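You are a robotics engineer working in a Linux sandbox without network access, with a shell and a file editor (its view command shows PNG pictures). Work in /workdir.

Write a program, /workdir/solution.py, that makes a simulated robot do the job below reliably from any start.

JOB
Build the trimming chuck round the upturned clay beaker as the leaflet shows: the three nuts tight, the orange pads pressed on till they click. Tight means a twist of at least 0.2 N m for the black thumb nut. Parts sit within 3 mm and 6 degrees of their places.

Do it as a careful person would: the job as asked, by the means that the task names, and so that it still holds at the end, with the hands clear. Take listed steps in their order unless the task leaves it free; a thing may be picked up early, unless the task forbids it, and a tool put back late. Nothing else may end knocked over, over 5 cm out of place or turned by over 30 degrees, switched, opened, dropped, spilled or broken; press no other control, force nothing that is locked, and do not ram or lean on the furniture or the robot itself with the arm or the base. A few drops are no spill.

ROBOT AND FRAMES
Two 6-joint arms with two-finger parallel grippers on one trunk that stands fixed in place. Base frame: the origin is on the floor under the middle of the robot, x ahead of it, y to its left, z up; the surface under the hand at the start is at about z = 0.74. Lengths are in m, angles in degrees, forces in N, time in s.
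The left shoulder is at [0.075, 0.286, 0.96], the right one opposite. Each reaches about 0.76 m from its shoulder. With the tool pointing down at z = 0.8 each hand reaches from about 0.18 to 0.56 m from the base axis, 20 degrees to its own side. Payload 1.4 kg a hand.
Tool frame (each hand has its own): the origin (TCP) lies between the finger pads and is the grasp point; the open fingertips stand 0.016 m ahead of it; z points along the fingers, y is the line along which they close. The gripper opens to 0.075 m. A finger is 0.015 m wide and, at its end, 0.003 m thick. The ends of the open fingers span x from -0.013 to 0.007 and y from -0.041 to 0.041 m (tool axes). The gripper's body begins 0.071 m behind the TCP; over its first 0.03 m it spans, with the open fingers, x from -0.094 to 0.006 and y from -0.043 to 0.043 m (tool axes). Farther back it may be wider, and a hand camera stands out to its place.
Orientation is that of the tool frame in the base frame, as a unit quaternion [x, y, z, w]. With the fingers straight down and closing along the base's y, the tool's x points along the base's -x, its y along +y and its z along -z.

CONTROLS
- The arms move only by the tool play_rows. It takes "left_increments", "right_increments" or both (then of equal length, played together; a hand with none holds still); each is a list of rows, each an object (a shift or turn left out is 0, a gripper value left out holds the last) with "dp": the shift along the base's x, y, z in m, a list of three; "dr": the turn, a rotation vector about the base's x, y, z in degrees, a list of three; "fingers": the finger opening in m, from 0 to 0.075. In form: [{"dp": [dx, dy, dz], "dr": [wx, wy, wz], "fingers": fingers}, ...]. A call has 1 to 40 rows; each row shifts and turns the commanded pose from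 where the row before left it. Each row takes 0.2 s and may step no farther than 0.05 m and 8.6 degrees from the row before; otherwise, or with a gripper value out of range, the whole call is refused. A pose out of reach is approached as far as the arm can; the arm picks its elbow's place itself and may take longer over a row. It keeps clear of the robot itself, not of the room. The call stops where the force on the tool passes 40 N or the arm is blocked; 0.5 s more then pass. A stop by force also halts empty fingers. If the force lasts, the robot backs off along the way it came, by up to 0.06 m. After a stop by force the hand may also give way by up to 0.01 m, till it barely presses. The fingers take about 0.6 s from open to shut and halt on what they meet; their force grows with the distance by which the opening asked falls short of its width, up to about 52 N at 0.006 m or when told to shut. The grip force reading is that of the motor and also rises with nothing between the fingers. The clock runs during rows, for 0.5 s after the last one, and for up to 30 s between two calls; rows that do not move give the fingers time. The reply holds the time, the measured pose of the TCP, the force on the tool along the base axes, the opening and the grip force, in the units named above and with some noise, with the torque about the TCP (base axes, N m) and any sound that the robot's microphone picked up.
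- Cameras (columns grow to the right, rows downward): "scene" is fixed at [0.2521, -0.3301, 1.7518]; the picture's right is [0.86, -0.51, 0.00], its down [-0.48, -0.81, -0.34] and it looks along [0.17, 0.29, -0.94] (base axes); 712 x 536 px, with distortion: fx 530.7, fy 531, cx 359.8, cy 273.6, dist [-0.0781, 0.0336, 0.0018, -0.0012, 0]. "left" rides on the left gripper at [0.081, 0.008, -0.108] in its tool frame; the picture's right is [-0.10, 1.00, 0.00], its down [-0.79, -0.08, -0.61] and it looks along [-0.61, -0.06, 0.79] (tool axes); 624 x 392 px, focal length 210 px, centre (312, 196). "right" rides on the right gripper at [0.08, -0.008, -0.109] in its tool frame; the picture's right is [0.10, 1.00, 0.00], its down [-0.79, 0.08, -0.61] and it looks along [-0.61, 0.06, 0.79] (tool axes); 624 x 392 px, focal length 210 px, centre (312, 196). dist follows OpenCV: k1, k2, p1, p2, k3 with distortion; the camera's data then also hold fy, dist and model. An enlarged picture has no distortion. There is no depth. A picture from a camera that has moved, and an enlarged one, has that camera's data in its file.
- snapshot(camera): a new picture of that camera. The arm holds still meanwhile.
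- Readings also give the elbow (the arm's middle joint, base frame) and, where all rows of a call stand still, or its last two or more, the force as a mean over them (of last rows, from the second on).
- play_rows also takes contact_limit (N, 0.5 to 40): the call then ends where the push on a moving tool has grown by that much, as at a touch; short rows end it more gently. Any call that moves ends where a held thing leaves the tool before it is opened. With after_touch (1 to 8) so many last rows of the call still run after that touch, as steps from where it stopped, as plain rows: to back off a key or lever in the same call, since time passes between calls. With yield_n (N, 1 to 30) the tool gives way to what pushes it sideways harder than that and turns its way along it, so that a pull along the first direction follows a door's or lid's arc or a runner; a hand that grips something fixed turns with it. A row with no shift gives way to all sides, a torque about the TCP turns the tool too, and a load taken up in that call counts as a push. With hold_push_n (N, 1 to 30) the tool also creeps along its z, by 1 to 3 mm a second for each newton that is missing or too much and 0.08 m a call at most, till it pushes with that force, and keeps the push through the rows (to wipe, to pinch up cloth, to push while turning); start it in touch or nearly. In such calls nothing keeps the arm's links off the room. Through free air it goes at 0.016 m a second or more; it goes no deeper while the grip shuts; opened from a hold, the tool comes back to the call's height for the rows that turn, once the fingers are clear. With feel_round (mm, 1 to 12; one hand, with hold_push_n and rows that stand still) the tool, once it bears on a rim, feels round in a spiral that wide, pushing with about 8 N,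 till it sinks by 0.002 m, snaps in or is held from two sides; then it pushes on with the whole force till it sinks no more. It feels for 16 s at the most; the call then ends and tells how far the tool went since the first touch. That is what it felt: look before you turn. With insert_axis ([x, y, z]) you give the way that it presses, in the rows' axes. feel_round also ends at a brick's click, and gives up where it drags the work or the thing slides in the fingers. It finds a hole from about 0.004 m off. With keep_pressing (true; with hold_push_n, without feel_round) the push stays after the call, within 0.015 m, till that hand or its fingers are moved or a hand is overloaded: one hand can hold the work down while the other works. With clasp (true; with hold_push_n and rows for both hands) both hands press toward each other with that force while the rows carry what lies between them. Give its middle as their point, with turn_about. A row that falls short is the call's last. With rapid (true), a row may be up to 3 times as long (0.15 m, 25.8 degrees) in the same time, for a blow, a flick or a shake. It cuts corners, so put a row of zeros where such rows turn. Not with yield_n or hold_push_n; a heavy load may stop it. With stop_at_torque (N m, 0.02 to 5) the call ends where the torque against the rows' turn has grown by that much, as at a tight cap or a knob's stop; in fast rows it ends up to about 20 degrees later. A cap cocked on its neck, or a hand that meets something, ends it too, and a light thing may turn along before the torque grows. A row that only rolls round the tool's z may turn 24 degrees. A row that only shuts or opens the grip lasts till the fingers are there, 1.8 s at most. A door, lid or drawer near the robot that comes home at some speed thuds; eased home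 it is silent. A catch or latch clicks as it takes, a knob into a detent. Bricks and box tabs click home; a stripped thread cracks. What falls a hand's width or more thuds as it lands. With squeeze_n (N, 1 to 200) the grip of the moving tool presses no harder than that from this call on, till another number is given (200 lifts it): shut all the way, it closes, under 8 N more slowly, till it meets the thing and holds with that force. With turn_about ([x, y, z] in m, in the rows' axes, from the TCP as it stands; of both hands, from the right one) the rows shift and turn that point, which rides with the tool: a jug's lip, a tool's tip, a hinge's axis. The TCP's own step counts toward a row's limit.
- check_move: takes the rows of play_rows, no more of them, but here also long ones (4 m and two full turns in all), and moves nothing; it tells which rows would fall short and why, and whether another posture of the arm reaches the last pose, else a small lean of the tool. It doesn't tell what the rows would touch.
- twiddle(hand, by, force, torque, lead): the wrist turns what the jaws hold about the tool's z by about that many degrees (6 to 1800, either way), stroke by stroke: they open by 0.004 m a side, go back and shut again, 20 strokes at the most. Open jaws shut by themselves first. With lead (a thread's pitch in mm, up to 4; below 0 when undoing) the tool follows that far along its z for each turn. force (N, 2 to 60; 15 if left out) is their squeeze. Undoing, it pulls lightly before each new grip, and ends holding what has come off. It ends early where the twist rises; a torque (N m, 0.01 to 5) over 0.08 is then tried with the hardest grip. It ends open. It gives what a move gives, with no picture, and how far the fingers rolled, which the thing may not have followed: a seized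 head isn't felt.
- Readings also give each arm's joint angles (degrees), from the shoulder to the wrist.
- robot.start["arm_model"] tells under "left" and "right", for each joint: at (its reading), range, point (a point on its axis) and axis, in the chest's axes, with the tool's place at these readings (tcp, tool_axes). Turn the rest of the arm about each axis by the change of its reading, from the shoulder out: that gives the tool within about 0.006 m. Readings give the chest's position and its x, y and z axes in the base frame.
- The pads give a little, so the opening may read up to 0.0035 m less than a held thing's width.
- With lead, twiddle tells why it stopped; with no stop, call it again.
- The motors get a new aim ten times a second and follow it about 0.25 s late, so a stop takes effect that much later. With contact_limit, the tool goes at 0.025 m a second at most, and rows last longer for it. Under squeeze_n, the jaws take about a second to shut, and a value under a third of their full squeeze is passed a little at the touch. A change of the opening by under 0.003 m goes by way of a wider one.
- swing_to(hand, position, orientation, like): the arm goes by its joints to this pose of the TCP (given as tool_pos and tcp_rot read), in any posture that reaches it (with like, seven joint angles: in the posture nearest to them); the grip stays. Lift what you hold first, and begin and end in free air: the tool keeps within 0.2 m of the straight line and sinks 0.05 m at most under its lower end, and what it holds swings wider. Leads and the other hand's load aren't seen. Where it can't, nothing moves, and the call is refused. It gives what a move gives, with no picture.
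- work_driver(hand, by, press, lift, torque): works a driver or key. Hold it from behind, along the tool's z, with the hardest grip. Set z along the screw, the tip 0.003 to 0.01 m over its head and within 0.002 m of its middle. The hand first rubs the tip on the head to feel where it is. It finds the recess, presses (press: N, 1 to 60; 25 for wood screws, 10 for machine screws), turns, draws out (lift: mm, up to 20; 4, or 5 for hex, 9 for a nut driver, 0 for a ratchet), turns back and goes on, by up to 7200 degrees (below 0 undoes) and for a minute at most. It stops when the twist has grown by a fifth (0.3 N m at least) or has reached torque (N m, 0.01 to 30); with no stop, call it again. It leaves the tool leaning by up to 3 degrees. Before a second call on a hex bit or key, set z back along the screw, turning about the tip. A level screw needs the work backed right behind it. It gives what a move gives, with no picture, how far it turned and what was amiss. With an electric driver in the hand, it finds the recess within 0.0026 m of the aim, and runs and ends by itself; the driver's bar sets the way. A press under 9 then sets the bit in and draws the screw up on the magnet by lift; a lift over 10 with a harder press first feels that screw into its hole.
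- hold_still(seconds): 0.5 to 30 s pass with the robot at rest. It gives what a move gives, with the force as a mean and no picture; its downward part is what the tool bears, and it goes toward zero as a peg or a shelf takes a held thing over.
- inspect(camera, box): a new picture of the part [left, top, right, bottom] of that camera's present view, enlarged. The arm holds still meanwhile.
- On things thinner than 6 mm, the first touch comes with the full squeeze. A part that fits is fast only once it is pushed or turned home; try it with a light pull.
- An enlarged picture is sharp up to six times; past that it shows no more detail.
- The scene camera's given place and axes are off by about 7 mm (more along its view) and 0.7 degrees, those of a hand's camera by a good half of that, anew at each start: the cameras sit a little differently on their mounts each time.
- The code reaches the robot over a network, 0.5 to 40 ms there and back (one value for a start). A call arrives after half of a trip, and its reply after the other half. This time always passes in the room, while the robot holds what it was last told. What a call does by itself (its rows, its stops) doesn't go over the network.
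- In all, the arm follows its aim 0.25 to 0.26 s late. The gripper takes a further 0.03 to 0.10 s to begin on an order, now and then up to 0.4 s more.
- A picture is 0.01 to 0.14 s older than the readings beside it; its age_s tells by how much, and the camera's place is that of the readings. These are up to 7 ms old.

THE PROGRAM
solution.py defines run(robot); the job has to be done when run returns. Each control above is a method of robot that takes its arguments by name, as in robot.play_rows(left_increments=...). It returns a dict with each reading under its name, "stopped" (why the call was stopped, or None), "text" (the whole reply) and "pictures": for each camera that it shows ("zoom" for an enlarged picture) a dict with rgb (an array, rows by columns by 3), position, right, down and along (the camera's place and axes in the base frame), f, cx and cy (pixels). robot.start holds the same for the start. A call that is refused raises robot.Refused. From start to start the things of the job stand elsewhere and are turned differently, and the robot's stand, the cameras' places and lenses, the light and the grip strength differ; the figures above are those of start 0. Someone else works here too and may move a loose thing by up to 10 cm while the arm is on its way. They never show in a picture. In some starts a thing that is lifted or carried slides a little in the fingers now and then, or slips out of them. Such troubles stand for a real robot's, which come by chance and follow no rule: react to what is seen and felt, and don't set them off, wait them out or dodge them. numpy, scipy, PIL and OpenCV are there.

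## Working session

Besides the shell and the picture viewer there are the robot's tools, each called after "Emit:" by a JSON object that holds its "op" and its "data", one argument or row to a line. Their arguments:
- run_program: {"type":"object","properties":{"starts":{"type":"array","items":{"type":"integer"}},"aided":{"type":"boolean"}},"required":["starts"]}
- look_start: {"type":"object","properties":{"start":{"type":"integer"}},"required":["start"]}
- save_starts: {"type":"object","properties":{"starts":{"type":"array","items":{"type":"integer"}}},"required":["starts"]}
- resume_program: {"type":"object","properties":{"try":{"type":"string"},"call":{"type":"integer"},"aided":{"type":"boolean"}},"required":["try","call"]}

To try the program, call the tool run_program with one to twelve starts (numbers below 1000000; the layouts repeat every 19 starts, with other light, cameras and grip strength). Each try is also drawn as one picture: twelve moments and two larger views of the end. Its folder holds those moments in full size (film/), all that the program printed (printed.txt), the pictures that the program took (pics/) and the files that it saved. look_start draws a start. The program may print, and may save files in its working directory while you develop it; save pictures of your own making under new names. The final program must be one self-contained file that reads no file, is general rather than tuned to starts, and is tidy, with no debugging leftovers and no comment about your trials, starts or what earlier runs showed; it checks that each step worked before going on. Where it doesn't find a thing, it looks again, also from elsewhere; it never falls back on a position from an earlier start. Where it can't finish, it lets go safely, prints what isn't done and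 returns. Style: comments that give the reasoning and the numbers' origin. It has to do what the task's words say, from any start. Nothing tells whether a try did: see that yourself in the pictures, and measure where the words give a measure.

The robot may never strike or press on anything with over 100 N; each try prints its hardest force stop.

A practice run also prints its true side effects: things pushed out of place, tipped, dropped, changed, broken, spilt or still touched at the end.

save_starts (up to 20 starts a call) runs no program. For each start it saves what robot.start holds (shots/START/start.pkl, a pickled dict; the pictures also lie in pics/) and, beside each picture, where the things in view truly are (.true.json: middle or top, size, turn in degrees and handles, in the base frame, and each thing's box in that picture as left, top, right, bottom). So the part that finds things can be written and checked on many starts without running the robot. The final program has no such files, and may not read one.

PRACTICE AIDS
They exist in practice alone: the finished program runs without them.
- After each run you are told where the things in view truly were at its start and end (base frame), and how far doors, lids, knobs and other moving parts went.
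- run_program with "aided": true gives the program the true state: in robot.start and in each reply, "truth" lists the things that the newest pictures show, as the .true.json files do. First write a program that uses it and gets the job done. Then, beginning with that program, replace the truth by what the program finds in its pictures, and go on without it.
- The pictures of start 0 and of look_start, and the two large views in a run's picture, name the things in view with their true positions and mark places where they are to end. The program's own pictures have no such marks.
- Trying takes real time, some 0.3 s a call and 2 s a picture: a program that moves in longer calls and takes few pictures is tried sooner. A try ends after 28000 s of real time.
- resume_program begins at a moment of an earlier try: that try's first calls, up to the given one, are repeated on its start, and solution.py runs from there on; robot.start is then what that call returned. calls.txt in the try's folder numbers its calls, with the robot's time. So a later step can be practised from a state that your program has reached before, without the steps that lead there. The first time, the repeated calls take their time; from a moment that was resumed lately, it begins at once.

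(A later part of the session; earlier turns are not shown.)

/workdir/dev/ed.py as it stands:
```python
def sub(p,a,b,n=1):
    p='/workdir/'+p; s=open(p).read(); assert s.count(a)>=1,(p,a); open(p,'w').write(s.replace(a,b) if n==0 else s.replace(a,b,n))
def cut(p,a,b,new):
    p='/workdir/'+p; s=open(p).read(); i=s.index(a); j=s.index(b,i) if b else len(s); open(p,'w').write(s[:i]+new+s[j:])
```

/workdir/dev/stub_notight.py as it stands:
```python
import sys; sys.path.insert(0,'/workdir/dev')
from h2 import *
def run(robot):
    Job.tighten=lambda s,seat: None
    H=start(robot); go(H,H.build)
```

Emit:
{"op": "run_program", "data": {
  "starts": [37,29,34,36,21,22,23,24]
}}

```text
start 37: the program ran to its end; ended at 932 s after 972 calls; force stops 0; side effects: none; picture: runs/030_start37/film.png
truly, at the start (base frame, m): chuck plate middle [0.575, -0.121, 0.77], turned -87.0 degrees; centre pin middle [0.295, -0.28, 0.763], turned -166.0 degrees; centring cone middle [0.746, -0.374, 0.752], turned -86.0 degrees; leather-hard beaker middle [0.494, -0.51, 0.792], turned -37.0 degrees; trimming spinner middle [0.74, -0.047, 0.749], turned 124.0 degrees; chuck slider middle [0.407, 0.252, 0.751], turned 87.0 degrees; chuck rod middle [0.469, -0.335, 0.781], turned -88.0 degrees; chuck slider middle [0.342, 0.073, 0.751], turned 53.0 degrees; chuck rod middle [0.471, -0.379, 0.781], turned -88.0 degrees; chuck slider middle [0.407, -0.175, 0.751], turned -169.0 degrees; chuck rod middle [0.473, -0.423, 0.781], turned -88.0 degrees; black thumb nut middle [0.595, 0.205, 0.747], turned -11.0 degrees; chuck pad middle [0.513, 0.098, 0.749], turned -159.0 degrees; black thumb nut middle [0.355, 0.171, 0.747], turned -62.0 degrees; chuck pad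 middle [0.627, 0.1, 0.749], turned -44.0 degrees; black thumb nut middle [0.582, 0.031, 0.747], turned -19.0 degrees
truly, at the end (base frame, m): chuck plate middle [0.575, -0.121, 0.77], turned -88.0 degrees; centring cone middle [0.575, -0.121, 0.788], turned -15.0 degrees; leather-hard beaker middle [0.575, -0.121, 0.828], turned 8.0 degrees; trimming spinner middle [0.576, -0.122, 0.89], turned 123.0 degrees; chuck slider middle [0.542, -0.185, 0.787], turned -119.0 degrees; chuck rod middle [0.626, -0.118, 0.816], turned -73.0 degrees; chuck slider middle [0.649, -0.117, 0.787], turned 1.0 degrees; chuck rod middle [0.549, -0.079, 0.816], turned -53.0 degrees; chuck slider middle [0.536, -0.06, 0.787], turned 122.0 degrees; chuck rod middle [0.553, -0.164, 0.816], turned -14.0 degrees; black thumb nut middle [0.526, -0.043, 0.801], turned -36.0 degrees; chuck pad middle [0.549, -0.079, 0.848], turned 176.0 degrees; black thumb nut middle [0.667, -0.117, 0.801], turned -100.0 degrees; chuck pad middle [0.553, -0.164, 0.848], turned -15.0 degrees; black thumb nut middle [0.533, -0.202, 0.801], turned -5.0 degrees; chuck pad middle [0.626, -0.118, 0.848], turned -123.0 degrees
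!! slider 3: the slider is not where it should be
!! nut 1: the spinner has been moved
[972] look {'spinner': 0.93} ld[-0.01  0.03  0.02  0.   -0.01  0.  ] rd[-0.02  0.    0.03 -0.01 -0.    0.  ] spinnerd[-0.02  0.01  0.   -0.03 -0.02 -0.  ]
   inspect spinner 0.9330357142857143 [1.2 0.7] 0.3

start 29: the program ran to its end; ended at 847 s after 871 calls; force stops 0; side effects: none; picture: runs/030_start29/film.png
truly, at the start (base frame, m): chuck plate middle [0.493, 0.352, 0.77], turned -43.0 degrees; centre pin middle [0.624, 0.051, 0.763], turned 36.0 degrees; centring cone middle [0.785, 0.238, 0.752], turned 75.0 degrees; leather-hard beaker middle [0.684, 0.137, 0.792], turned -94.0 degrees; trimming spinner middle [0.676, 0.409, 0.749], turned 126.0 degrees; chuck slider middle [0.084, 0.486, 0.751], turned 159.0 degrees; chuck rod middle [0.453, 0.119, 0.781], turned -29.0 degrees; chuck slider middle [0.352, 0.603, 0.751], turned 121.0 degrees; chuck rod middle [0.492, 0.097, 0.781], turned -29.0 degrees; chuck slider middle [0.402, 0.502, 0.751], turned 162.0 degrees; chuck rod middle [0.53, 0.076, 0.781], turned -29.0 degrees; black thumb nut middle [0.616, 0.241, 0.747], turned -163.0 degrees; chuck pad middle [0.286, 0.319, 0.749], turned -84.0 degrees; black thumb nut middle [0.168, 0.548, 0.747], turned -152.0 degrees; chuck pad middle [0.333, 0.46, 0.749], turned 63.0 degrees; black thumb nut middle [0.546, 0.574, 0.747], turned 117.0 degrees
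truly, at the end (base frame, m): chuck plate middle [0.493, 0.352, 0.77], turned -43.0 degrees; centre pin middle [0.493, 0.352, 0.785], turned 77.0 degrees; centring cone middle [0.493, 0.352, 0.788], turned 55.0 degrees; leather-hard beaker middle [0.494, 0.352, 0.828], turned -74.0 degrees; trimming spinner middle [0.495, 0.352, 0.89], turned 145.0 degrees; chuck slider middle [0.423, 0.369, 0.787], turned 166.0 degrees; chuck rod middle [0.528, 0.389, 0.816], turned 35.0 degrees; chuck slider middle [0.543, 0.406, 0.787], turned 47.0 degrees; chuck rod middle [0.507, 0.304, 0.816], turned 6.0 degrees; chuck slider middle [0.514, 0.282, 0.787], turned -72.0 degrees; chuck rod middle [0.445, 0.363, 0.816], turned -10.0 degrees; black thumb nut middle [0.519, 0.264, 0.801], turned -173.0 degrees; chuck pad middle [0.445, 0.363, 0.848], turned -153.0 degrees; black thumb nut middle [0.556, 0.42, 0.801], turned -167.0 degrees; chuck pad middle [0.528, 0.389, 0.848], turned 79.0 degrees; black thumb nut middle [0.403, 0.373, 0.801], turned 108.0 degrees

[871] look {'spinner': 0.94} ld[-0.1   0.    0.05  0.    0.01  0.  ] rd[-0.03 -0.01  0.02 -0.   -0.   -0.01] spinnerd[ 0.01  0.01 -0.04  0.08 -0.03  0.  ]
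   inspect spinner 0.9394736842105263 [1.1 0.5] 0.5

start 34: the program ran to its end; ended at 870 s after 876 calls; force stops 0; side effects: none; picture: runs/030_start34/film.png
truly, at the start (base frame, m): chuck plate middle [0.513, -0.115, 0.77], turned -90.0 degrees; centre pin middle [0.62, -0.441, 0.763], turned -91.0 degrees; centring cone middle [0.553, -0.391, 0.752], turned 126.0 degrees; leather-hard beaker middle [0.283, -0.204, 0.792], turned -113.0 degrees; trimming spinner middle [0.517, -0.301, 0.749], turned 47.0 degrees; chuck slider middle [0.538, 0.213, 0.751], turned 161.0 degrees; chuck rod middle [0.431, -0.306, 0.781], turned -89.0 degrees; chuck slider middle [0.569, 0.119, 0.751], turned 37.0 degrees; chuck rod middle [0.432, -0.35, 0.781], turned -89.0 degrees; chuck slider middle [0.324, 0.154, 0.751], turned -45.0 degrees; chuck rod middle [0.433, -0.394, 0.781], turned -89.0 degrees; black thumb nut middle [0.304, -0.022, 0.747], turned 35.0 degrees; chuck pad middle [0.319, -0.112, 0.749], turned 64.0 degrees; black thumb nut middle [0.421, 0.049, 0.747], turned -151.0 degrees; chuck pad middle [0.666, -0.016, 0.749], turned -59.0 degrees; black thumb nut middle [0.756, 0.166, 0.747], turned 17.0 degrees
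truly, at the end (base frame, m): chuck plate middle [0.513, -0.115, 0.77], turned -90.0 degrees; leather-hard beaker middle [0.512, -0.116, 0.828], turned -138.0 degrees; trimming spinner middle [0.512, -0.116, 0.89], turned 72.0 degrees; chuck slider middle [0.586, -0.115, 0.787], turned 1.0 degrees; chuck slider middle [0.477, -0.053, 0.787], turned 121.0 degrees; chuck rod middle [0.488, -0.157, 0.816], turned -28.0 degrees; chuck slider middle [0.477, -0.178, 0.787], turned -119.0 degrees; chuck rod middle [0.489, -0.072, 0.816], turned -44.0 degrees; black thumb nut middle [0.467, -0.036, 0.801], turned 45.0 degrees; chuck pad middle [0.564, -0.116, 0.848], turned 18.0 degrees; black thumb nut middle [0.605, -0.115, 0.801], turned 174.0 degrees; chuck pad middle [0.488, -0.157, 0.848], turned -49.0 degrees; black thumb nut middle [0.467, -0.195, 0.801], turned -49.0 degrees; chuck pad middle [0.489, -0.072, 0.848], turned -131.0 degrees; rod block middle [0.431, -0.328, 0.752], turned -89.0 degrees; witness cone middle [0.482, 0.365, 0.764], turned -82.0 degrees

[876] look {'spinner': 0.75} ld[-0.    0.04 -0.02 -0.01  0.   -0.  ] rd[-0.02 -0.03  0.02 -0.01  0.   -0.  ] spinnerd[ 0.   -0.04 -0.02 -0.07 -0.06  0.  ]
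   inspect spinner 0.7486910994764397 [0.9 0.3] 0.3

start 36: the program ran to its end; ended at 977 s after 1301 calls; force stops 0; side effects: none; picture: runs/030_start36/film.png
truly, at the start (base frame, m): chuck plate middle [0.624, -0.154, 0.77], turned 90.0 degrees; centre pin middle [0.423, -0.143, 0.763], turned -115.0 degrees; centring cone middle [0.482, -0.49, 0.752], turned 44.0 degrees; leather-hard beaker middle [0.306, -0.252, 0.792], turned 59.0 degrees; trimming spinner middle [0.699, -0.332, 0.749], turned -21.0 degrees; chuck slider middle [0.371, 0.202, 0.751], turned 143.0 degrees; chuck rod middle [0.475, -0.263, 0.781], turned -89.0 degrees; chuck slider middle [0.691, 0.018, 0.751], turned -73.0 degrees; chuck rod middle [0.475, -0.307, 0.781], turned -89.0 degrees; chuck slider middle [0.42, 0.01, 0.751], turned -90.0 degrees; chuck rod middle [0.476, -0.351, 0.781], turned -89.0 degrees; black thumb nut middle [0.586, 0.179, 0.747], turned 152.0 degrees; chuck pad middle [0.619, 0.099, 0.749], turned 59.0 degrees; black thumb nut middle [0.271, 0.013, 0.747], turned -12.0 degrees; chuck pad middle [0.616, 0.011, 0.749], turned -150.0 degrees; black thumb nut middle [0.541, 0.075, 0.747], turned -44.0 degrees
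truly, at the end (base frame, m): chuck plate middle [0.624, -0.153, 0.77], turned 90.0 degrees; centre pin middle [0.624, -0.153, 0.785], turned -113.0 degrees; leather-hard beaker middle [0.624, -0.152, 0.828], turned 24.0 degrees; trimming spinner middle [0.699, -0.332, 0.749], turned -21.0 degrees; chuck slider middle [0.661, -0.09, 0.787], turned 61.0 degrees; chuck rod middle [0.65, -0.11, 0.816], turned -119.0 degrees; chuck slider middle [0.55, -0.153, 0.787], turned 179.0 degrees; chuck rod middle [0.649, -0.196, 0.816], turned -54.0 degrees; chuck slider middle [0.66, -0.216, 0.787], turned -61.0 degrees; chuck rod middle [0.483, -0.346, 0.8], turned -89.0 degrees; black thumb nut middle [0.532, -0.153, 0.801], turned 115.0 degrees; chuck pad middle [0.619, 0.099, 0.749], turned 59.0 degrees; black thumb nut middle [0.669, -0.233, 0.801], turned -81.0 degrees; chuck pad middle [0.616, 0.011, 0.749], turned -150.0 degrees; black thumb nut middle [0.67, -0.074, 0.801], turned -64.0 degrees; chuck pad middle [0.475, 0.043, 0.749], turned 116.0 degrees
!! slider 3: the slider 3 will not go in
!! rod 2: the right arm was stopped on its way
!! rod 2: the fingers missed the rod
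!! rod 2: the fingers missed the rod
!! rod 2: the fingers missed the rod
!! rod 2: the fingers missed the rod
!! rod 2: the fingers missed the rod
!! rod 2: the fingers missed the rod
[1299] look {'rod': 0.54} rd[-0.58  0.67  0.42 -0.03  0.06 -0.19] rodd[ 3.92  0.73  0.03  0.    0.   -0.01]
!! rod 2: the fingers missed the rod

start 21: the program ran to its end; ended at 1288 s after 1428 calls; force stops 0; side effects: none; picture: runs/030_start21/film.png
truly, at the start (base frame, m): chuck plate middle [0.576, -0.122, 0.77], turned -85.0 degrees; centre pin middle [0.457, -0.279, 0.763], turned -141.0 degrees; centring cone middle [0.392, -0.129, 0.752], turned -123.0 degrees; leather-hard beaker middle [0.527, -0.447, 0.792], turned 33.0 degrees; trimming spinner middle [0.546, -0.361, 0.749], turned 91.0 degrees; chuck slider middle [0.392, 0.047, 0.751], turned -25.0 degrees; chuck rod middle [0.358, -0.302, 0.781], turned -82.0 degrees; chuck slider middle [0.713, 0.231, 0.751], turned -21.0 degrees; chuck rod middle [0.364, -0.346, 0.781], turned -82.0 degrees; chuck slider middle [0.402, 0.13, 0.751], turned -2.0 degrees; chuck rod middle [0.37, -0.389, 0.781], turned -82.0 degrees; black thumb nut middle [0.304, -0.12, 0.747], turned 151.0 degrees; chuck pad middle [0.427, 0.191, 0.749], turned 105.0 degrees; black thumb nut middle [0.298, 0.232, 0.747], turned -95.0 degrees; chuck pad middle [0.544, 0.235, 0.749], turned -104.0 degrees; black thumb nut middle [0.28, -0.006, 0.747], turned 100.0 degrees
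truly, at the end (base frame, m): chuck plate middle [0.576, -0.122, 0.77], turned -85.0 degrees; centring cone middle [0.576, -0.121, 0.788], turned -83.0 degrees; leather-hard beaker middle [0.576, -0.122, 0.828], turned 73.0 degrees; trimming spinner middle [0.577, -0.121, 0.89], turned 121.0 degrees; chuck slider middle [0.535, -0.062, 0.787], turned 126.0 degrees; chuck rod middle [0.549, -0.081, 0.816], turned -62.0 degrees; chuck slider middle [0.545, -0.187, 0.787], turned -115.0 degrees; chuck rod middle [0.555, -0.166, 0.816], turned -18.0 degrees; chuck slider middle [0.649, -0.116, 0.787], turned 3.0 degrees; black thumb nut middle [0.537, -0.205, 0.801], turned 121.0 degrees; chuck pad middle [0.627, -0.117, 0.848], turned 59.0 degrees; black thumb nut middle [0.668, -0.114, 0.801], turned -147.0 degrees; chuck pad middle [0.555, -0.166, 0.848], turned -119.0 degrees; black thumb nut middle [0.524, -0.046, 0.801], turned 46.0 degrees; chuck pad middle [0.549, -0.081, 0.848], turned 158.0 degrees; rod block middle [0.361, -0.324, 0.752], turned -82.0 degrees
!! slider 2: the slider 2 will not go in
!! slider 2: the slider 2 will not go in
!! slider 2: the slider 2 will not go in
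[1428] look {'spinner': 0.81} ld[-0.09 -0.06 -0.08 -0.01 -0.02  0.02] rd[ 0.07  0.11 -0.03  0.01  0.01  0.  ] spinnerd[-0.11 -0.1  -0.08 -0.09  0.09 -0.  ]
   inspect spinner 0.8090909090909091 [0.5 0.7] 0.4

start 22: the program ran to its end; ended at 1227 s after 1262 calls; force stops 0; side effects: none; picture: runs/030_start22/film.png
truly, at the start (base frame, m): chuck plate middle [0.571, -0.107, 0.77], turned -87.0 degrees; centre pin middle [0.4, -0.164, 0.763], turned 34.0 degrees; centring cone middle [0.653, -0.34, 0.752], turned 137.0 degrees; leather-hard beaker middle [0.278, -0.363, 0.792], turned -147.0 degrees; trimming spinner middle [0.621, -0.439, 0.749], turned -170.0 degrees; chuck slider middle [0.267, -0.04, 0.751], turned -79.0 degrees; chuck rod middle [0.491, -0.311, 0.781], turned -68.0 degrees; chuck slider middle [0.664, 0.107, 0.751], turned -89.0 degrees; chuck rod middle [0.508, -0.352, 0.781], turned -68.0 degrees; chuck slider middle [0.289, 0.064, 0.751], turned 145.0 degrees; chuck rod middle [0.524, -0.392, 0.781], turned -68.0 degrees; black thumb nut middle [0.384, -0.249, 0.747], turned 132.0 degrees; chuck pad middle [0.526, 0.181, 0.749], turned 13.0 degrees; black thumb nut middle [0.322, -0.021, 0.747], turned -109.0 degrees; chuck pad middle [0.385, -0.089, 0.749], turned -79.0 degrees; black thumb nut middle [0.607, 0.08, 0.747], turned 75.0 degrees
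truly, at the end (base frame, m): chuck plate middle [0.571, -0.107, 0.77], turned -87.0 degrees; centre pin middle [0.571, -0.107, 0.785], turned 40.0 degrees; centring cone middle [0.571, -0.107, 0.788], turned -144.0 degrees; leather-hard beaker middle [0.571, -0.108, 0.828], turned -62.0 degrees; trimming spinner middle [0.609, -0.436, 0.749], turned -155.0 degrees; chuck slider middle [0.532, -0.046, 0.787], turned 122.0 degrees; chuck rod middle [0.621, -0.105, 0.816], turned 12.0 degrees; chuck slider middle [0.538, -0.171, 0.787], turned -118.0 degrees; chuck rod middle [0.545, -0.066, 0.816], turned -37.0 degrees; chuck slider middle [0.644, -0.103, 0.787], turned 3.0 degrees; chuck rod middle [0.549, -0.151, 0.816], turned 2.0 degrees; black thumb nut middle [0.521, -0.03, 0.801], turned 157.0 degrees; chuck pad middle [0.545, -0.066, 0.848], turned -22.0 degrees; black thumb nut middle [0.663, -0.103, 0.801], turned -144.0 degrees; chuck pad middle [0.621, -0.105, 0.848], turned -109.0 degrees; black thumb nut middle [0.529, -0.189, 0.801], turned 11.0 degrees
!! pin: the pad has been moved
!! cone: the cone is not where it should be
!! spinner: the right arm was stopped on its way
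!! spinner: the spinner is not where it should be
!! spinner: the spinner is not where it should be
!! spinner: the spinner is not where it should be
!! spinner: the spinner is not where it should be
!! spinner: the spinner is not where it should be
[1262] look {'spinner': 0.26} rd[0. 0. 0. 0. 0. 0.] spinnerd[0. 0. 0. 0. 0. 0.]
!! spinner: the spinner is not where it should be

start 23: the program ran to its end; ended at 579 s after 770 calls; force stops 0; side effects: none; picture: runs/030_start23/film.png
truly, at the start (base frame, m): chuck plate middle [0.435, -0.159, 0.77], turned -175.0 degrees; centre pin middle [0.262, -0.393, 0.763], turned -153.0 degrees; centring cone middle [0.587, -0.43, 0.752], turned 58.0 degrees; leather-hard beaker middle [0.613, -0.539, 0.792], turned 162.0 degrees; trimming spinner middle [0.625, -0.21, 0.749], turned -54.0 degrees; chuck slider middle [0.332, 0.024, 0.751], turned 161.0 degrees; chuck rod middle [0.441, -0.371, 0.781], turned -92.0 degrees; chuck slider middle [0.694, -0.07, 0.751], turned -79.0 degrees; chuck rod middle [0.439, -0.415, 0.781], turned -92.0 degrees; chuck slider middle [0.625, 0.071, 0.751], turned 49.0 degrees; chuck rod middle [0.438, -0.459, 0.781], turned -92.0 degrees; black thumb nut middle [0.453, 0.123, 0.747], turned 176.0 degrees; chuck pad middle [0.587, 0.181, 0.749], turned 156.0 degrees; black thumb nut middle [0.604, -0.001, 0.747], turned -105.0 degrees; chuck pad middle [0.401, 0.238, 0.749], turned -130.0 degrees; black thumb nut middle [0.418, 0.026, 0.747], turned 156.0 degrees
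truly, at the end (base frame, m): chuck plate middle [0.435, -0.159, 0.77], turned -175.0 degrees; centring cone middle [0.587, -0.43, 0.752], turned 58.0 degrees; leather-hard beaker middle [0.613, -0.539, 0.792], turned 162.0 degrees; trimming spinner middle [0.625, -0.21, 0.749], turned -54.0 degrees; chuck slider middle [0.495, -0.117, 0.787], turned 35.0 degrees; chuck rod middle [0.441, -0.371, 0.781], turned -92.0 degrees; chuck slider middle [0.442, -0.232, 0.787], turned -85.0 degrees; chuck rod middle [0.439, -0.415, 0.781], turned -92.0 degrees; chuck slider middle [0.369, -0.129, 0.787], turned 155.0 degrees; chuck rod middle [0.438, -0.459, 0.781], turned -92.0 degrees; black thumb nut middle [0.444, -0.251, 0.801], turned 137.0 degrees; chuck pad middle [0.587, 0.181, 0.749], turned 156.0 degrees; black thumb nut middle [0.352, -0.121, 0.801], turned -130.0 degrees; chuck pad middle [0.401, 0.238, 0.749], turned -130.0 degrees; black thumb nut middle [0.51, -0.106, 0.801], turned 134.0 degrees; chuck pad middle [0.522, 0.055, 0.749], turned -6.0 degrees
!! slider 3: the slider is not where it should be
!! nut 2: the pad has been moved
!! pin: the pin is not where it should be
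!! pin: no hand can take the pin
!! pin: no hand can take the pin
!! pin: no hand can take the pin
!! pin: no hand can take the pin
!! pin: no hand can take the pin
[770] look {'pin': None} pind[0. 0. 0. 0. 0. 0.]
!! pin: no hand can take the pin

start 24: the program ran to its end; ended at 871 s after 908 calls; force stops 0; side effects: none; picture: runs/030_start24/film.png
truly, at the start (base frame, m): chuck plate middle [0.513, -0.115, 0.77], turned -90.0 degrees; centre pin middle [0.475, -0.383, 0.763], turned -161.0 degrees; centring cone middle [0.54, -0.285, 0.752], turned -119.0 degrees; leather-hard beaker middle [0.594, -0.396, 0.792], turned 177.0 degrees; trimming spinner middle [0.324, -0.135, 0.749], turned -52.0 degrees; chuck slider middle [0.481, 0.058, 0.751], turned -107.0 degrees; chuck rod middle [0.384, -0.352, 0.781], turned -124.0 degrees; chuck slider middle [0.401, 0.18, 0.751], turned -179.0 degrees; chuck rod middle [0.359, -0.388, 0.781], turned -124.0 degrees; chuck slider middle [0.285, -0.044, 0.751], turned 143.0 degrees; chuck rod middle [0.334, -0.425, 0.781], turned -124.0 degrees; black thumb nut middle [0.666, -0.038, 0.747], turned 153.0 degrees; chuck pad middle [0.624, 0.131, 0.749], turned -169.0 degrees; black thumb nut middle [0.369, -0.018, 0.747], turned 11.0 degrees; chuck pad middle [0.607, 0.222, 0.749], turned -9.0 degrees; black thumb nut middle [0.562, 0.117, 0.747], turned 7.0 degrees
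truly, at the end (base frame, m): chuck plate middle [0.513, -0.115, 0.77], turned -90.0 degrees; centring cone middle [0.513, -0.116, 0.788], turned -99.0 degrees; leather-hard beaker middle [0.513, -0.116, 0.828], turned -148.0 degrees; trimming spinner middle [0.513, -0.117, 0.89], turned -62.0 degrees; chuck slider middle [0.477, -0.178, 0.787], turned -121.0 degrees; chuck rod middle [0.488, -0.158, 0.816], turned -65.0 degrees; chuck slider middle [0.477, -0.053, 0.787], turned 120.0 degrees; chuck rod middle [0.488, -0.073, 0.816], turned -79.0 degrees; chuck slider middle [0.585, -0.115, 0.787], turned 0.0 degrees; black thumb nut middle [0.467, -0.195, 0.801], turned 129.0 degrees; chuck pad middle [0.488, -0.073, 0.848], turned 155.0 degrees; black thumb nut middle [0.605, -0.115, 0.801], turned -15.0 degrees; chuck pad middle [0.488, -0.158, 0.848], turned -35.0 degrees; black thumb nut middle [0.467, -0.036, 0.801], turned -18.0 degrees; chuck pad middle [0.563, -0.115, 0.848], turned -51.0 degrees; rod block middle [0.371, -0.37, 0.752], turned -124.0 degrees

[908] look {'spinner': 0.93} ld[-0.04  0.05  0.02 -0.01 -0.    0.  ] rd[-0.1   0.03 -0.02  0.01  0.   -0.01] spinnerd[-0.03  0.03  0.    0.16  0.07 -0.  ]
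   inspect spinner 0.926208651399491 [1.2 0.5] 0.1
```

```bash
cd /workdir
cat > dev/ctx.sh <<'EOF'
grep -v -E "^SAVED|^MISSING" /workdir/runs/$1/log.txt | grep -m${3:-3} -B${2:-6} "^!!" | sed -E 's/ +/ /g' | cut -c1-165
EOF
for r in 030_start36 030_start22 030_start23; do echo "## $r"; bash dev/ctx.sh $r 7 4; done
```

```text
## 030_start36
[199] look {'slider': 0.8} ld[-0.1 0.21 -0.09 0.01 -0. 0.03] rd[-0.09 1.34 -0.3 0.26 -0.14 -0.15] sliderd[ 0.82 0.53 -24. 1.13 -0.77 -0.12]
 at [0.8 4.5] 0.7 lag [ 0.6 -0.6 4.3]
[202] look {'slider': 0.81} ld[-0.02 0.1 0.02 -0.01 0. -0. ] rd[-0.69 -0.78 0.54 -0.09 0.15 0.01] sliderd[-0.62 -0.72 25.81 -0.88 0.9 -0.14]
 at [ 0.2 30.3] 0.6 lag [0.3 0.7 2.4]
 lowered 23.2 [-0.6 0.1 3.4]
[207] look {'slider': 0.81} ld[-0.01 0.05 0.09 -0.01 0. -0.03] rd[-0.42 2.26 0.47 0.02 0.09 0.14] sliderd[ 0.99 3.12 -5.83 0.15 -0.65 0.19]
 at [ 3.2 24.5] 0.3 lag [1. 0.8 3.6]
!! slider 3: the slider 3 will not go in
--
[766] look {'pad': 0.94} padd[0. 0. 0. 0. 0. 0.]
[767] look {'spinner': None} spinnerd[0. 0. 0. 0. 0. 0.]
plan rod 2.01 right 33 -5 5 (0, 0) [ 0.46 -0.35 0.75] [ 0.56 -0.15 0.78]
[769] look {'rod': 0.96} rd[ 1.13 1.94 0.41 -0.2 0.07 0.02] rodd[ 1.69 -0.25 0.02 0.02 0.01 0.07]
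[771] look {'rod': 0.98} rd[ 0.19 0.62 -0.14 -0.09 -0.17 0.05] rodd[ 0.15 -0.32 0.05 0.04 0. 0.17]
[773] look {'rod': 0.96} rd[ 0.16 0.73 -0.11 -0.02 -0.01 0.12] rodd[-0.04 0.07 0.05 0.03 0. 0.14]
[777] look {'rod': 0.99} rd[ 0.13 -0.25 -0.47 -0.2 0.15 -0.52] rodd[-2.58 1.61 22.46 0.07 1.02 -0.43]
!! rod 2: the right arm was stopped on its way
--
[861] look {'pad': 0.94} padd[0. 0. 0. 0. 0. 0.]
[862] look {'pad': 0.94} padd[0. 0. 0. 0. 0. 0.]
[863] look {'spinner': 0.95} spinnerd[0. 0. 0. 0. 0. 0.]
plan rod 2.0 right 33 -5 5 (0, 0) [ 0.49 -0.35 0.75] [ 0.56 -0.15 0.78]
[865] look {'rod': 0.62} rd[ 1.24 1.18 -0.07 -0.17 -0.01 -0.18] rodd[-0.45 -1.08 0.01 -0.02 0. 0.01]
[867] look {'rod': 0.44} rd[-1.04 1.27 0.08 -0.11 -0.05 0.14] rodd[ 6.51 -2.39 0.03 0.03 0. -0.01]
[869] look {'rod': 0.57} rd[-0.67 0.93 0.41 -0.03 0.07 -0.18] rodd[4.8 1.17 0.03 0.01 0. 0. ]
!! rod 2: the fingers missed the rod
--
[947] look {'pad': 0.93} padd[0. 0. 0. 0. 0. 0.]
[948] look {'pad': 0.94} padd[0. 0. 0. 0. 0. 0.]
[949] look {'spinner': 0.95} spinnerd[0. 0. 0. 0. 0. 0.]
plan rod 2.0 right 33 -5 5 (0, 0) [ 0.5 -0.35 0.75] [ 0.56 -0.15 0.78]
[951] look {'rod': 0.58} rd[ 1.14 1.82 -0.1 -0.16 -0.01 -0.01] rodd[-0.33 -2.11 0.01 -0.02 0. 0.01]
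[953] look {'rod': 0.56} rd[-0.6 0.55 0.29 0.02 -0.08 0.12] rodd[ 2.7 1. 0.02 -0.01 0. 0. ]
[955] look {'rod': 0.54} rd[-0.29 -1.04 -0.05 -0.07 0.08 -0.45] rodd[ 3.11 0.85 0.02 -0.03 0. 0.01]
!! rod 2: the fingers missed the rod
## 030_start22
 final nut 3 [1.1 7. ] 1.3
===== pin call 462 t 406.1
[463] look {'rack': 0.98} rackd[0. 0. 0. 0. 0. 0.]
[464] look {'cone': 1.0} coned[0. 0. 0. 0. 0. 0.]
[465] look {'pad': 0.97} padd[0. 0. 0. 0. 0. 0.]
[466] look {'pad': 0.95} padd[0. 0. 0. 0. 0. 0.]
[467] look {'pad': 0.23} padd[0. 0. 0. 0. 0. 0.]
!! pin: the pad has been moved
--
[658] look {'cone': 1.0} coned[0. 0. 0. 0. 0. 0.]
[659] look {'pad': 0.87} padd[0. 0. 0. 0. 0. 0.]
[660] look {'pad': None} padd[0. 0. 0. 0. 0. 0.]
[661] look {'pad': 0.88} padd[0. 0. 0. 0. 0. 0.]
[662] look {'spinner': 0.88} spinnerd[0. 0. 0. 0. 0. 0.]
plan cone 5.14 right 39 -30 60 (0, 0) [ 0.66 -0.34 0.74] [ 0.58 -0.1 0.78]
[664] look {'cone': 0.0} rd[0. 0. 0. 0. 0. 0.] coned[0. 0. 0. 0. 0. 0.]
!! cone: the cone is not where it should be
--
[1120] look {'rack': 0.96} rackd[0. 0. 0. 0. 0. 0.]
[1121] look {'spinner': 0.88} spinnerd[0. 0. 0. 0. 0. 0.]
plan spinner 1.63 right 33 -15 20 (0, 0) [ 0.63 -0.43 0.74] [ 0.58 -0.1 0.88]
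[1123] look {'spinner': 0.91} rd[-0.07 -0.07 1.37 0.22 -0.04 0.01] spinnerd[ 1.25 0.31 -0.03 -0.02 0. 0.06]
[1125] look {'spinner': 0.81} rd[-0.02 -0.03 -0.2 0.1 0.07 0. ] spinnerd[ 0.06 0.28 0.02 -0.01 -0.01 -0. ]
[1127] look {'spinner': 0.78} rd[ 0.06 0.2 -0.06 0.03 0.1 0. ] spinnerd[-0.22 -0.7 0.01 -0.01 -0.02 -0.16]
[1130] look {'spinner': 0.9} rd[0. 0. 0. 0. 0. 0.] spinnerd[-1.48 1.2 21.13 0.26 0.57 -0.08]
!! spinner: the right arm was stopped on its way
--
[1146] look {'plate': 0.94} ld[-0.46 -0.17 0.28 0.09 0.1 -0.02]
[1148] look {'plate': 0.95} rd[ 1.1 0.3 -0.06 0.19 0.13 0.18]
===== spinner call 1154 t 1075.5
[1155] look {'rack': 0.89} rackd[0. 0. 0. 0. 0. 0.]
[1156] look {'spinner': 0.92} spinnerd[0. 0. 0. 0. 0. 0.]
plan spinner 1.57 right 33 -15 20 (0, 0) [ 0.61 -0.43 0.76] [ 0.58 -0.1 0.88]
[1158] look {'spinner': 0.28} rd[0. 0. 0. 0. 0. 0.] spinnerd[0. 0. 0. 0. 0. 0.]
!! spinner: the spinner is not where it should be
## 030_start23
[153] look {'spinner': 0.93} spinnerd[0. 0. 0. 0. 0. 0.]
[154] look {'nut': 0.91} nutd[0. 0. 0. 0. 0. 0.]
[155] look {'nut': 0.84} nutd[0. 0. 0. 0. 0. 0.]
[156] look {'nut': 0.89} nutd[0. 0. 0. 0. 0. 0.]
[157] look {'pin': 0.63} pind[0. 0. 0. 0. 0. 0.]
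plan slider 3.48 left 30 -20 -70 (0, 0) [0.61 0.06 0.74] [0.31 0. 0.74]
[159] look {'slider': 0.0} ld[0. 0. 0. 0. 0. 0.] sliderd[0. 0. 0. 0. 0. 0.]
!! slider 3: the slider is not where it should be
--
===== nut 2 call 401 t 330.1
[402] look {'rack': 0.97} rackd[0. 0. 0. 0. 0. 0.]
[403] look {'beaker': 0.91} beakerd[0. 0. 0. 0. 0. 0.]
[404] look {'cone': 1.0} coned[0. 0. 0. 0. 0. 0.]
[405] look {'pad': None} padd[0. 0. 0. 0. 0. 0.]
[406] look {'pad': None} padd[0. 0. 0. 0. 0. 0.]
[407] look {'pad': 0.14} padd[0. 0. 0. 0. 0. 0.]
!! nut 2: the pad has been moved
--
[497] look {'pad': 0.91} padd[0. 0. 0. 0. 0. 0.]
[498] look {'pad': 0.87} padd[0. 0. 0. 0. 0. 0.]
[499] look {'spinner': 0.94} spinnerd[0. 0. 0. 0. 0. 0.]
[500] look {'pin': 0.68} pind[0. 0. 0. 0. 0. 0.]
plan pin 0.34 right 12 0 15 (0, 0) [ 0.43 -0.16 0.76] [ 0.43 -0.16 0.76]
[503] look {'pin': 0.46} rd[ 0.22 -0.48 -0.74 0.12 -0.21 -0.17] pind[-13.17 0.57 -0.01 0. -0.01 -0.01]
[505] look {'pin': 0.32} rd[0. 0. 0. 0. 0. 0.] pind[0. 0. 0. 0. 0. 0.]
!! pin: the pin is not where it should be
--
[564] look {'beaker': 0.9} beakerd[0. 0. 0. 0. 0. 0.]
[565] look {'cone': 0.94} coned[0. 0. 0. 0. 0. 0.]
[566] look {'pad': 0.92} padd[0. 0. 0. 0. 0. 0.]
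[567] look {'pad': 0.91} padd[0. 0. 0. 0. 0. 0.]
[568] look {'pad': 0.88} padd[0. 0. 0. 0. 0. 0.]
[569] look {'spinner': 0.95} spinnerd[0. 0. 0. 0. 0. 0.]
[570] look {'pin': None} pind[0. 0. 0. 0. 0. 0.]
!! pin: no hand can take the pin
```

```bash
cd /workdir && wc -l src/*.py && ls dev runs | head -100
```

```text
   211 src/10_geom.py
   217 src/20_fit.py
   178 src/30_parts.py
   229 src/40_arm.py
   231 src/50_room.py
   147 src/60_eyes.py
   206 src/65_survey.py
   473 src/70_moves.py
   327 src/80_job.py
  2219 total
dev:
__pycache__
ctx.sh
dims.py
ed.py
h.py
h2.py
kin.py
kin0.py
lib.py
m1.py
m2.py
m3.py
m4.py
m5.py
mont.py
stub_notight.py
sv.py
t1.py
t2.py
t3.py
t4.py
t5.py
t6.py
t7.py
t8.py
t9.py
x.py

runs:
002_start0
003_start3
004_start0
005_start0
006_start0
007_start0
008_start0
009_start0
010_start0
011_start0
012_start0
013_start0
014_start0
014_start1
014_start10
014_start11
014_start2
014_start3
014_start4
014_start5
014_start6
014_start7
014_start8
014_start9
015_start0
016_start0
017_start0
018_start0
019_start0
020_start0
021_start0
022_start0
023_start1
023_start10
023_start2
023_start3
023_start4
023_start5
023_start6
023_start7
023_start8
023_start9
024_start11
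024_start12
024_start13
024_start14
024_start15
024_start16
024_start17
024_start18
025_start10
026_start1
026_start16
026_start18
026_start7
027_start18
028_start10
029_start10
030_start21
030_start22
030_start23
030_start24
030_start29
030_start34
030_start36
030_start37
```

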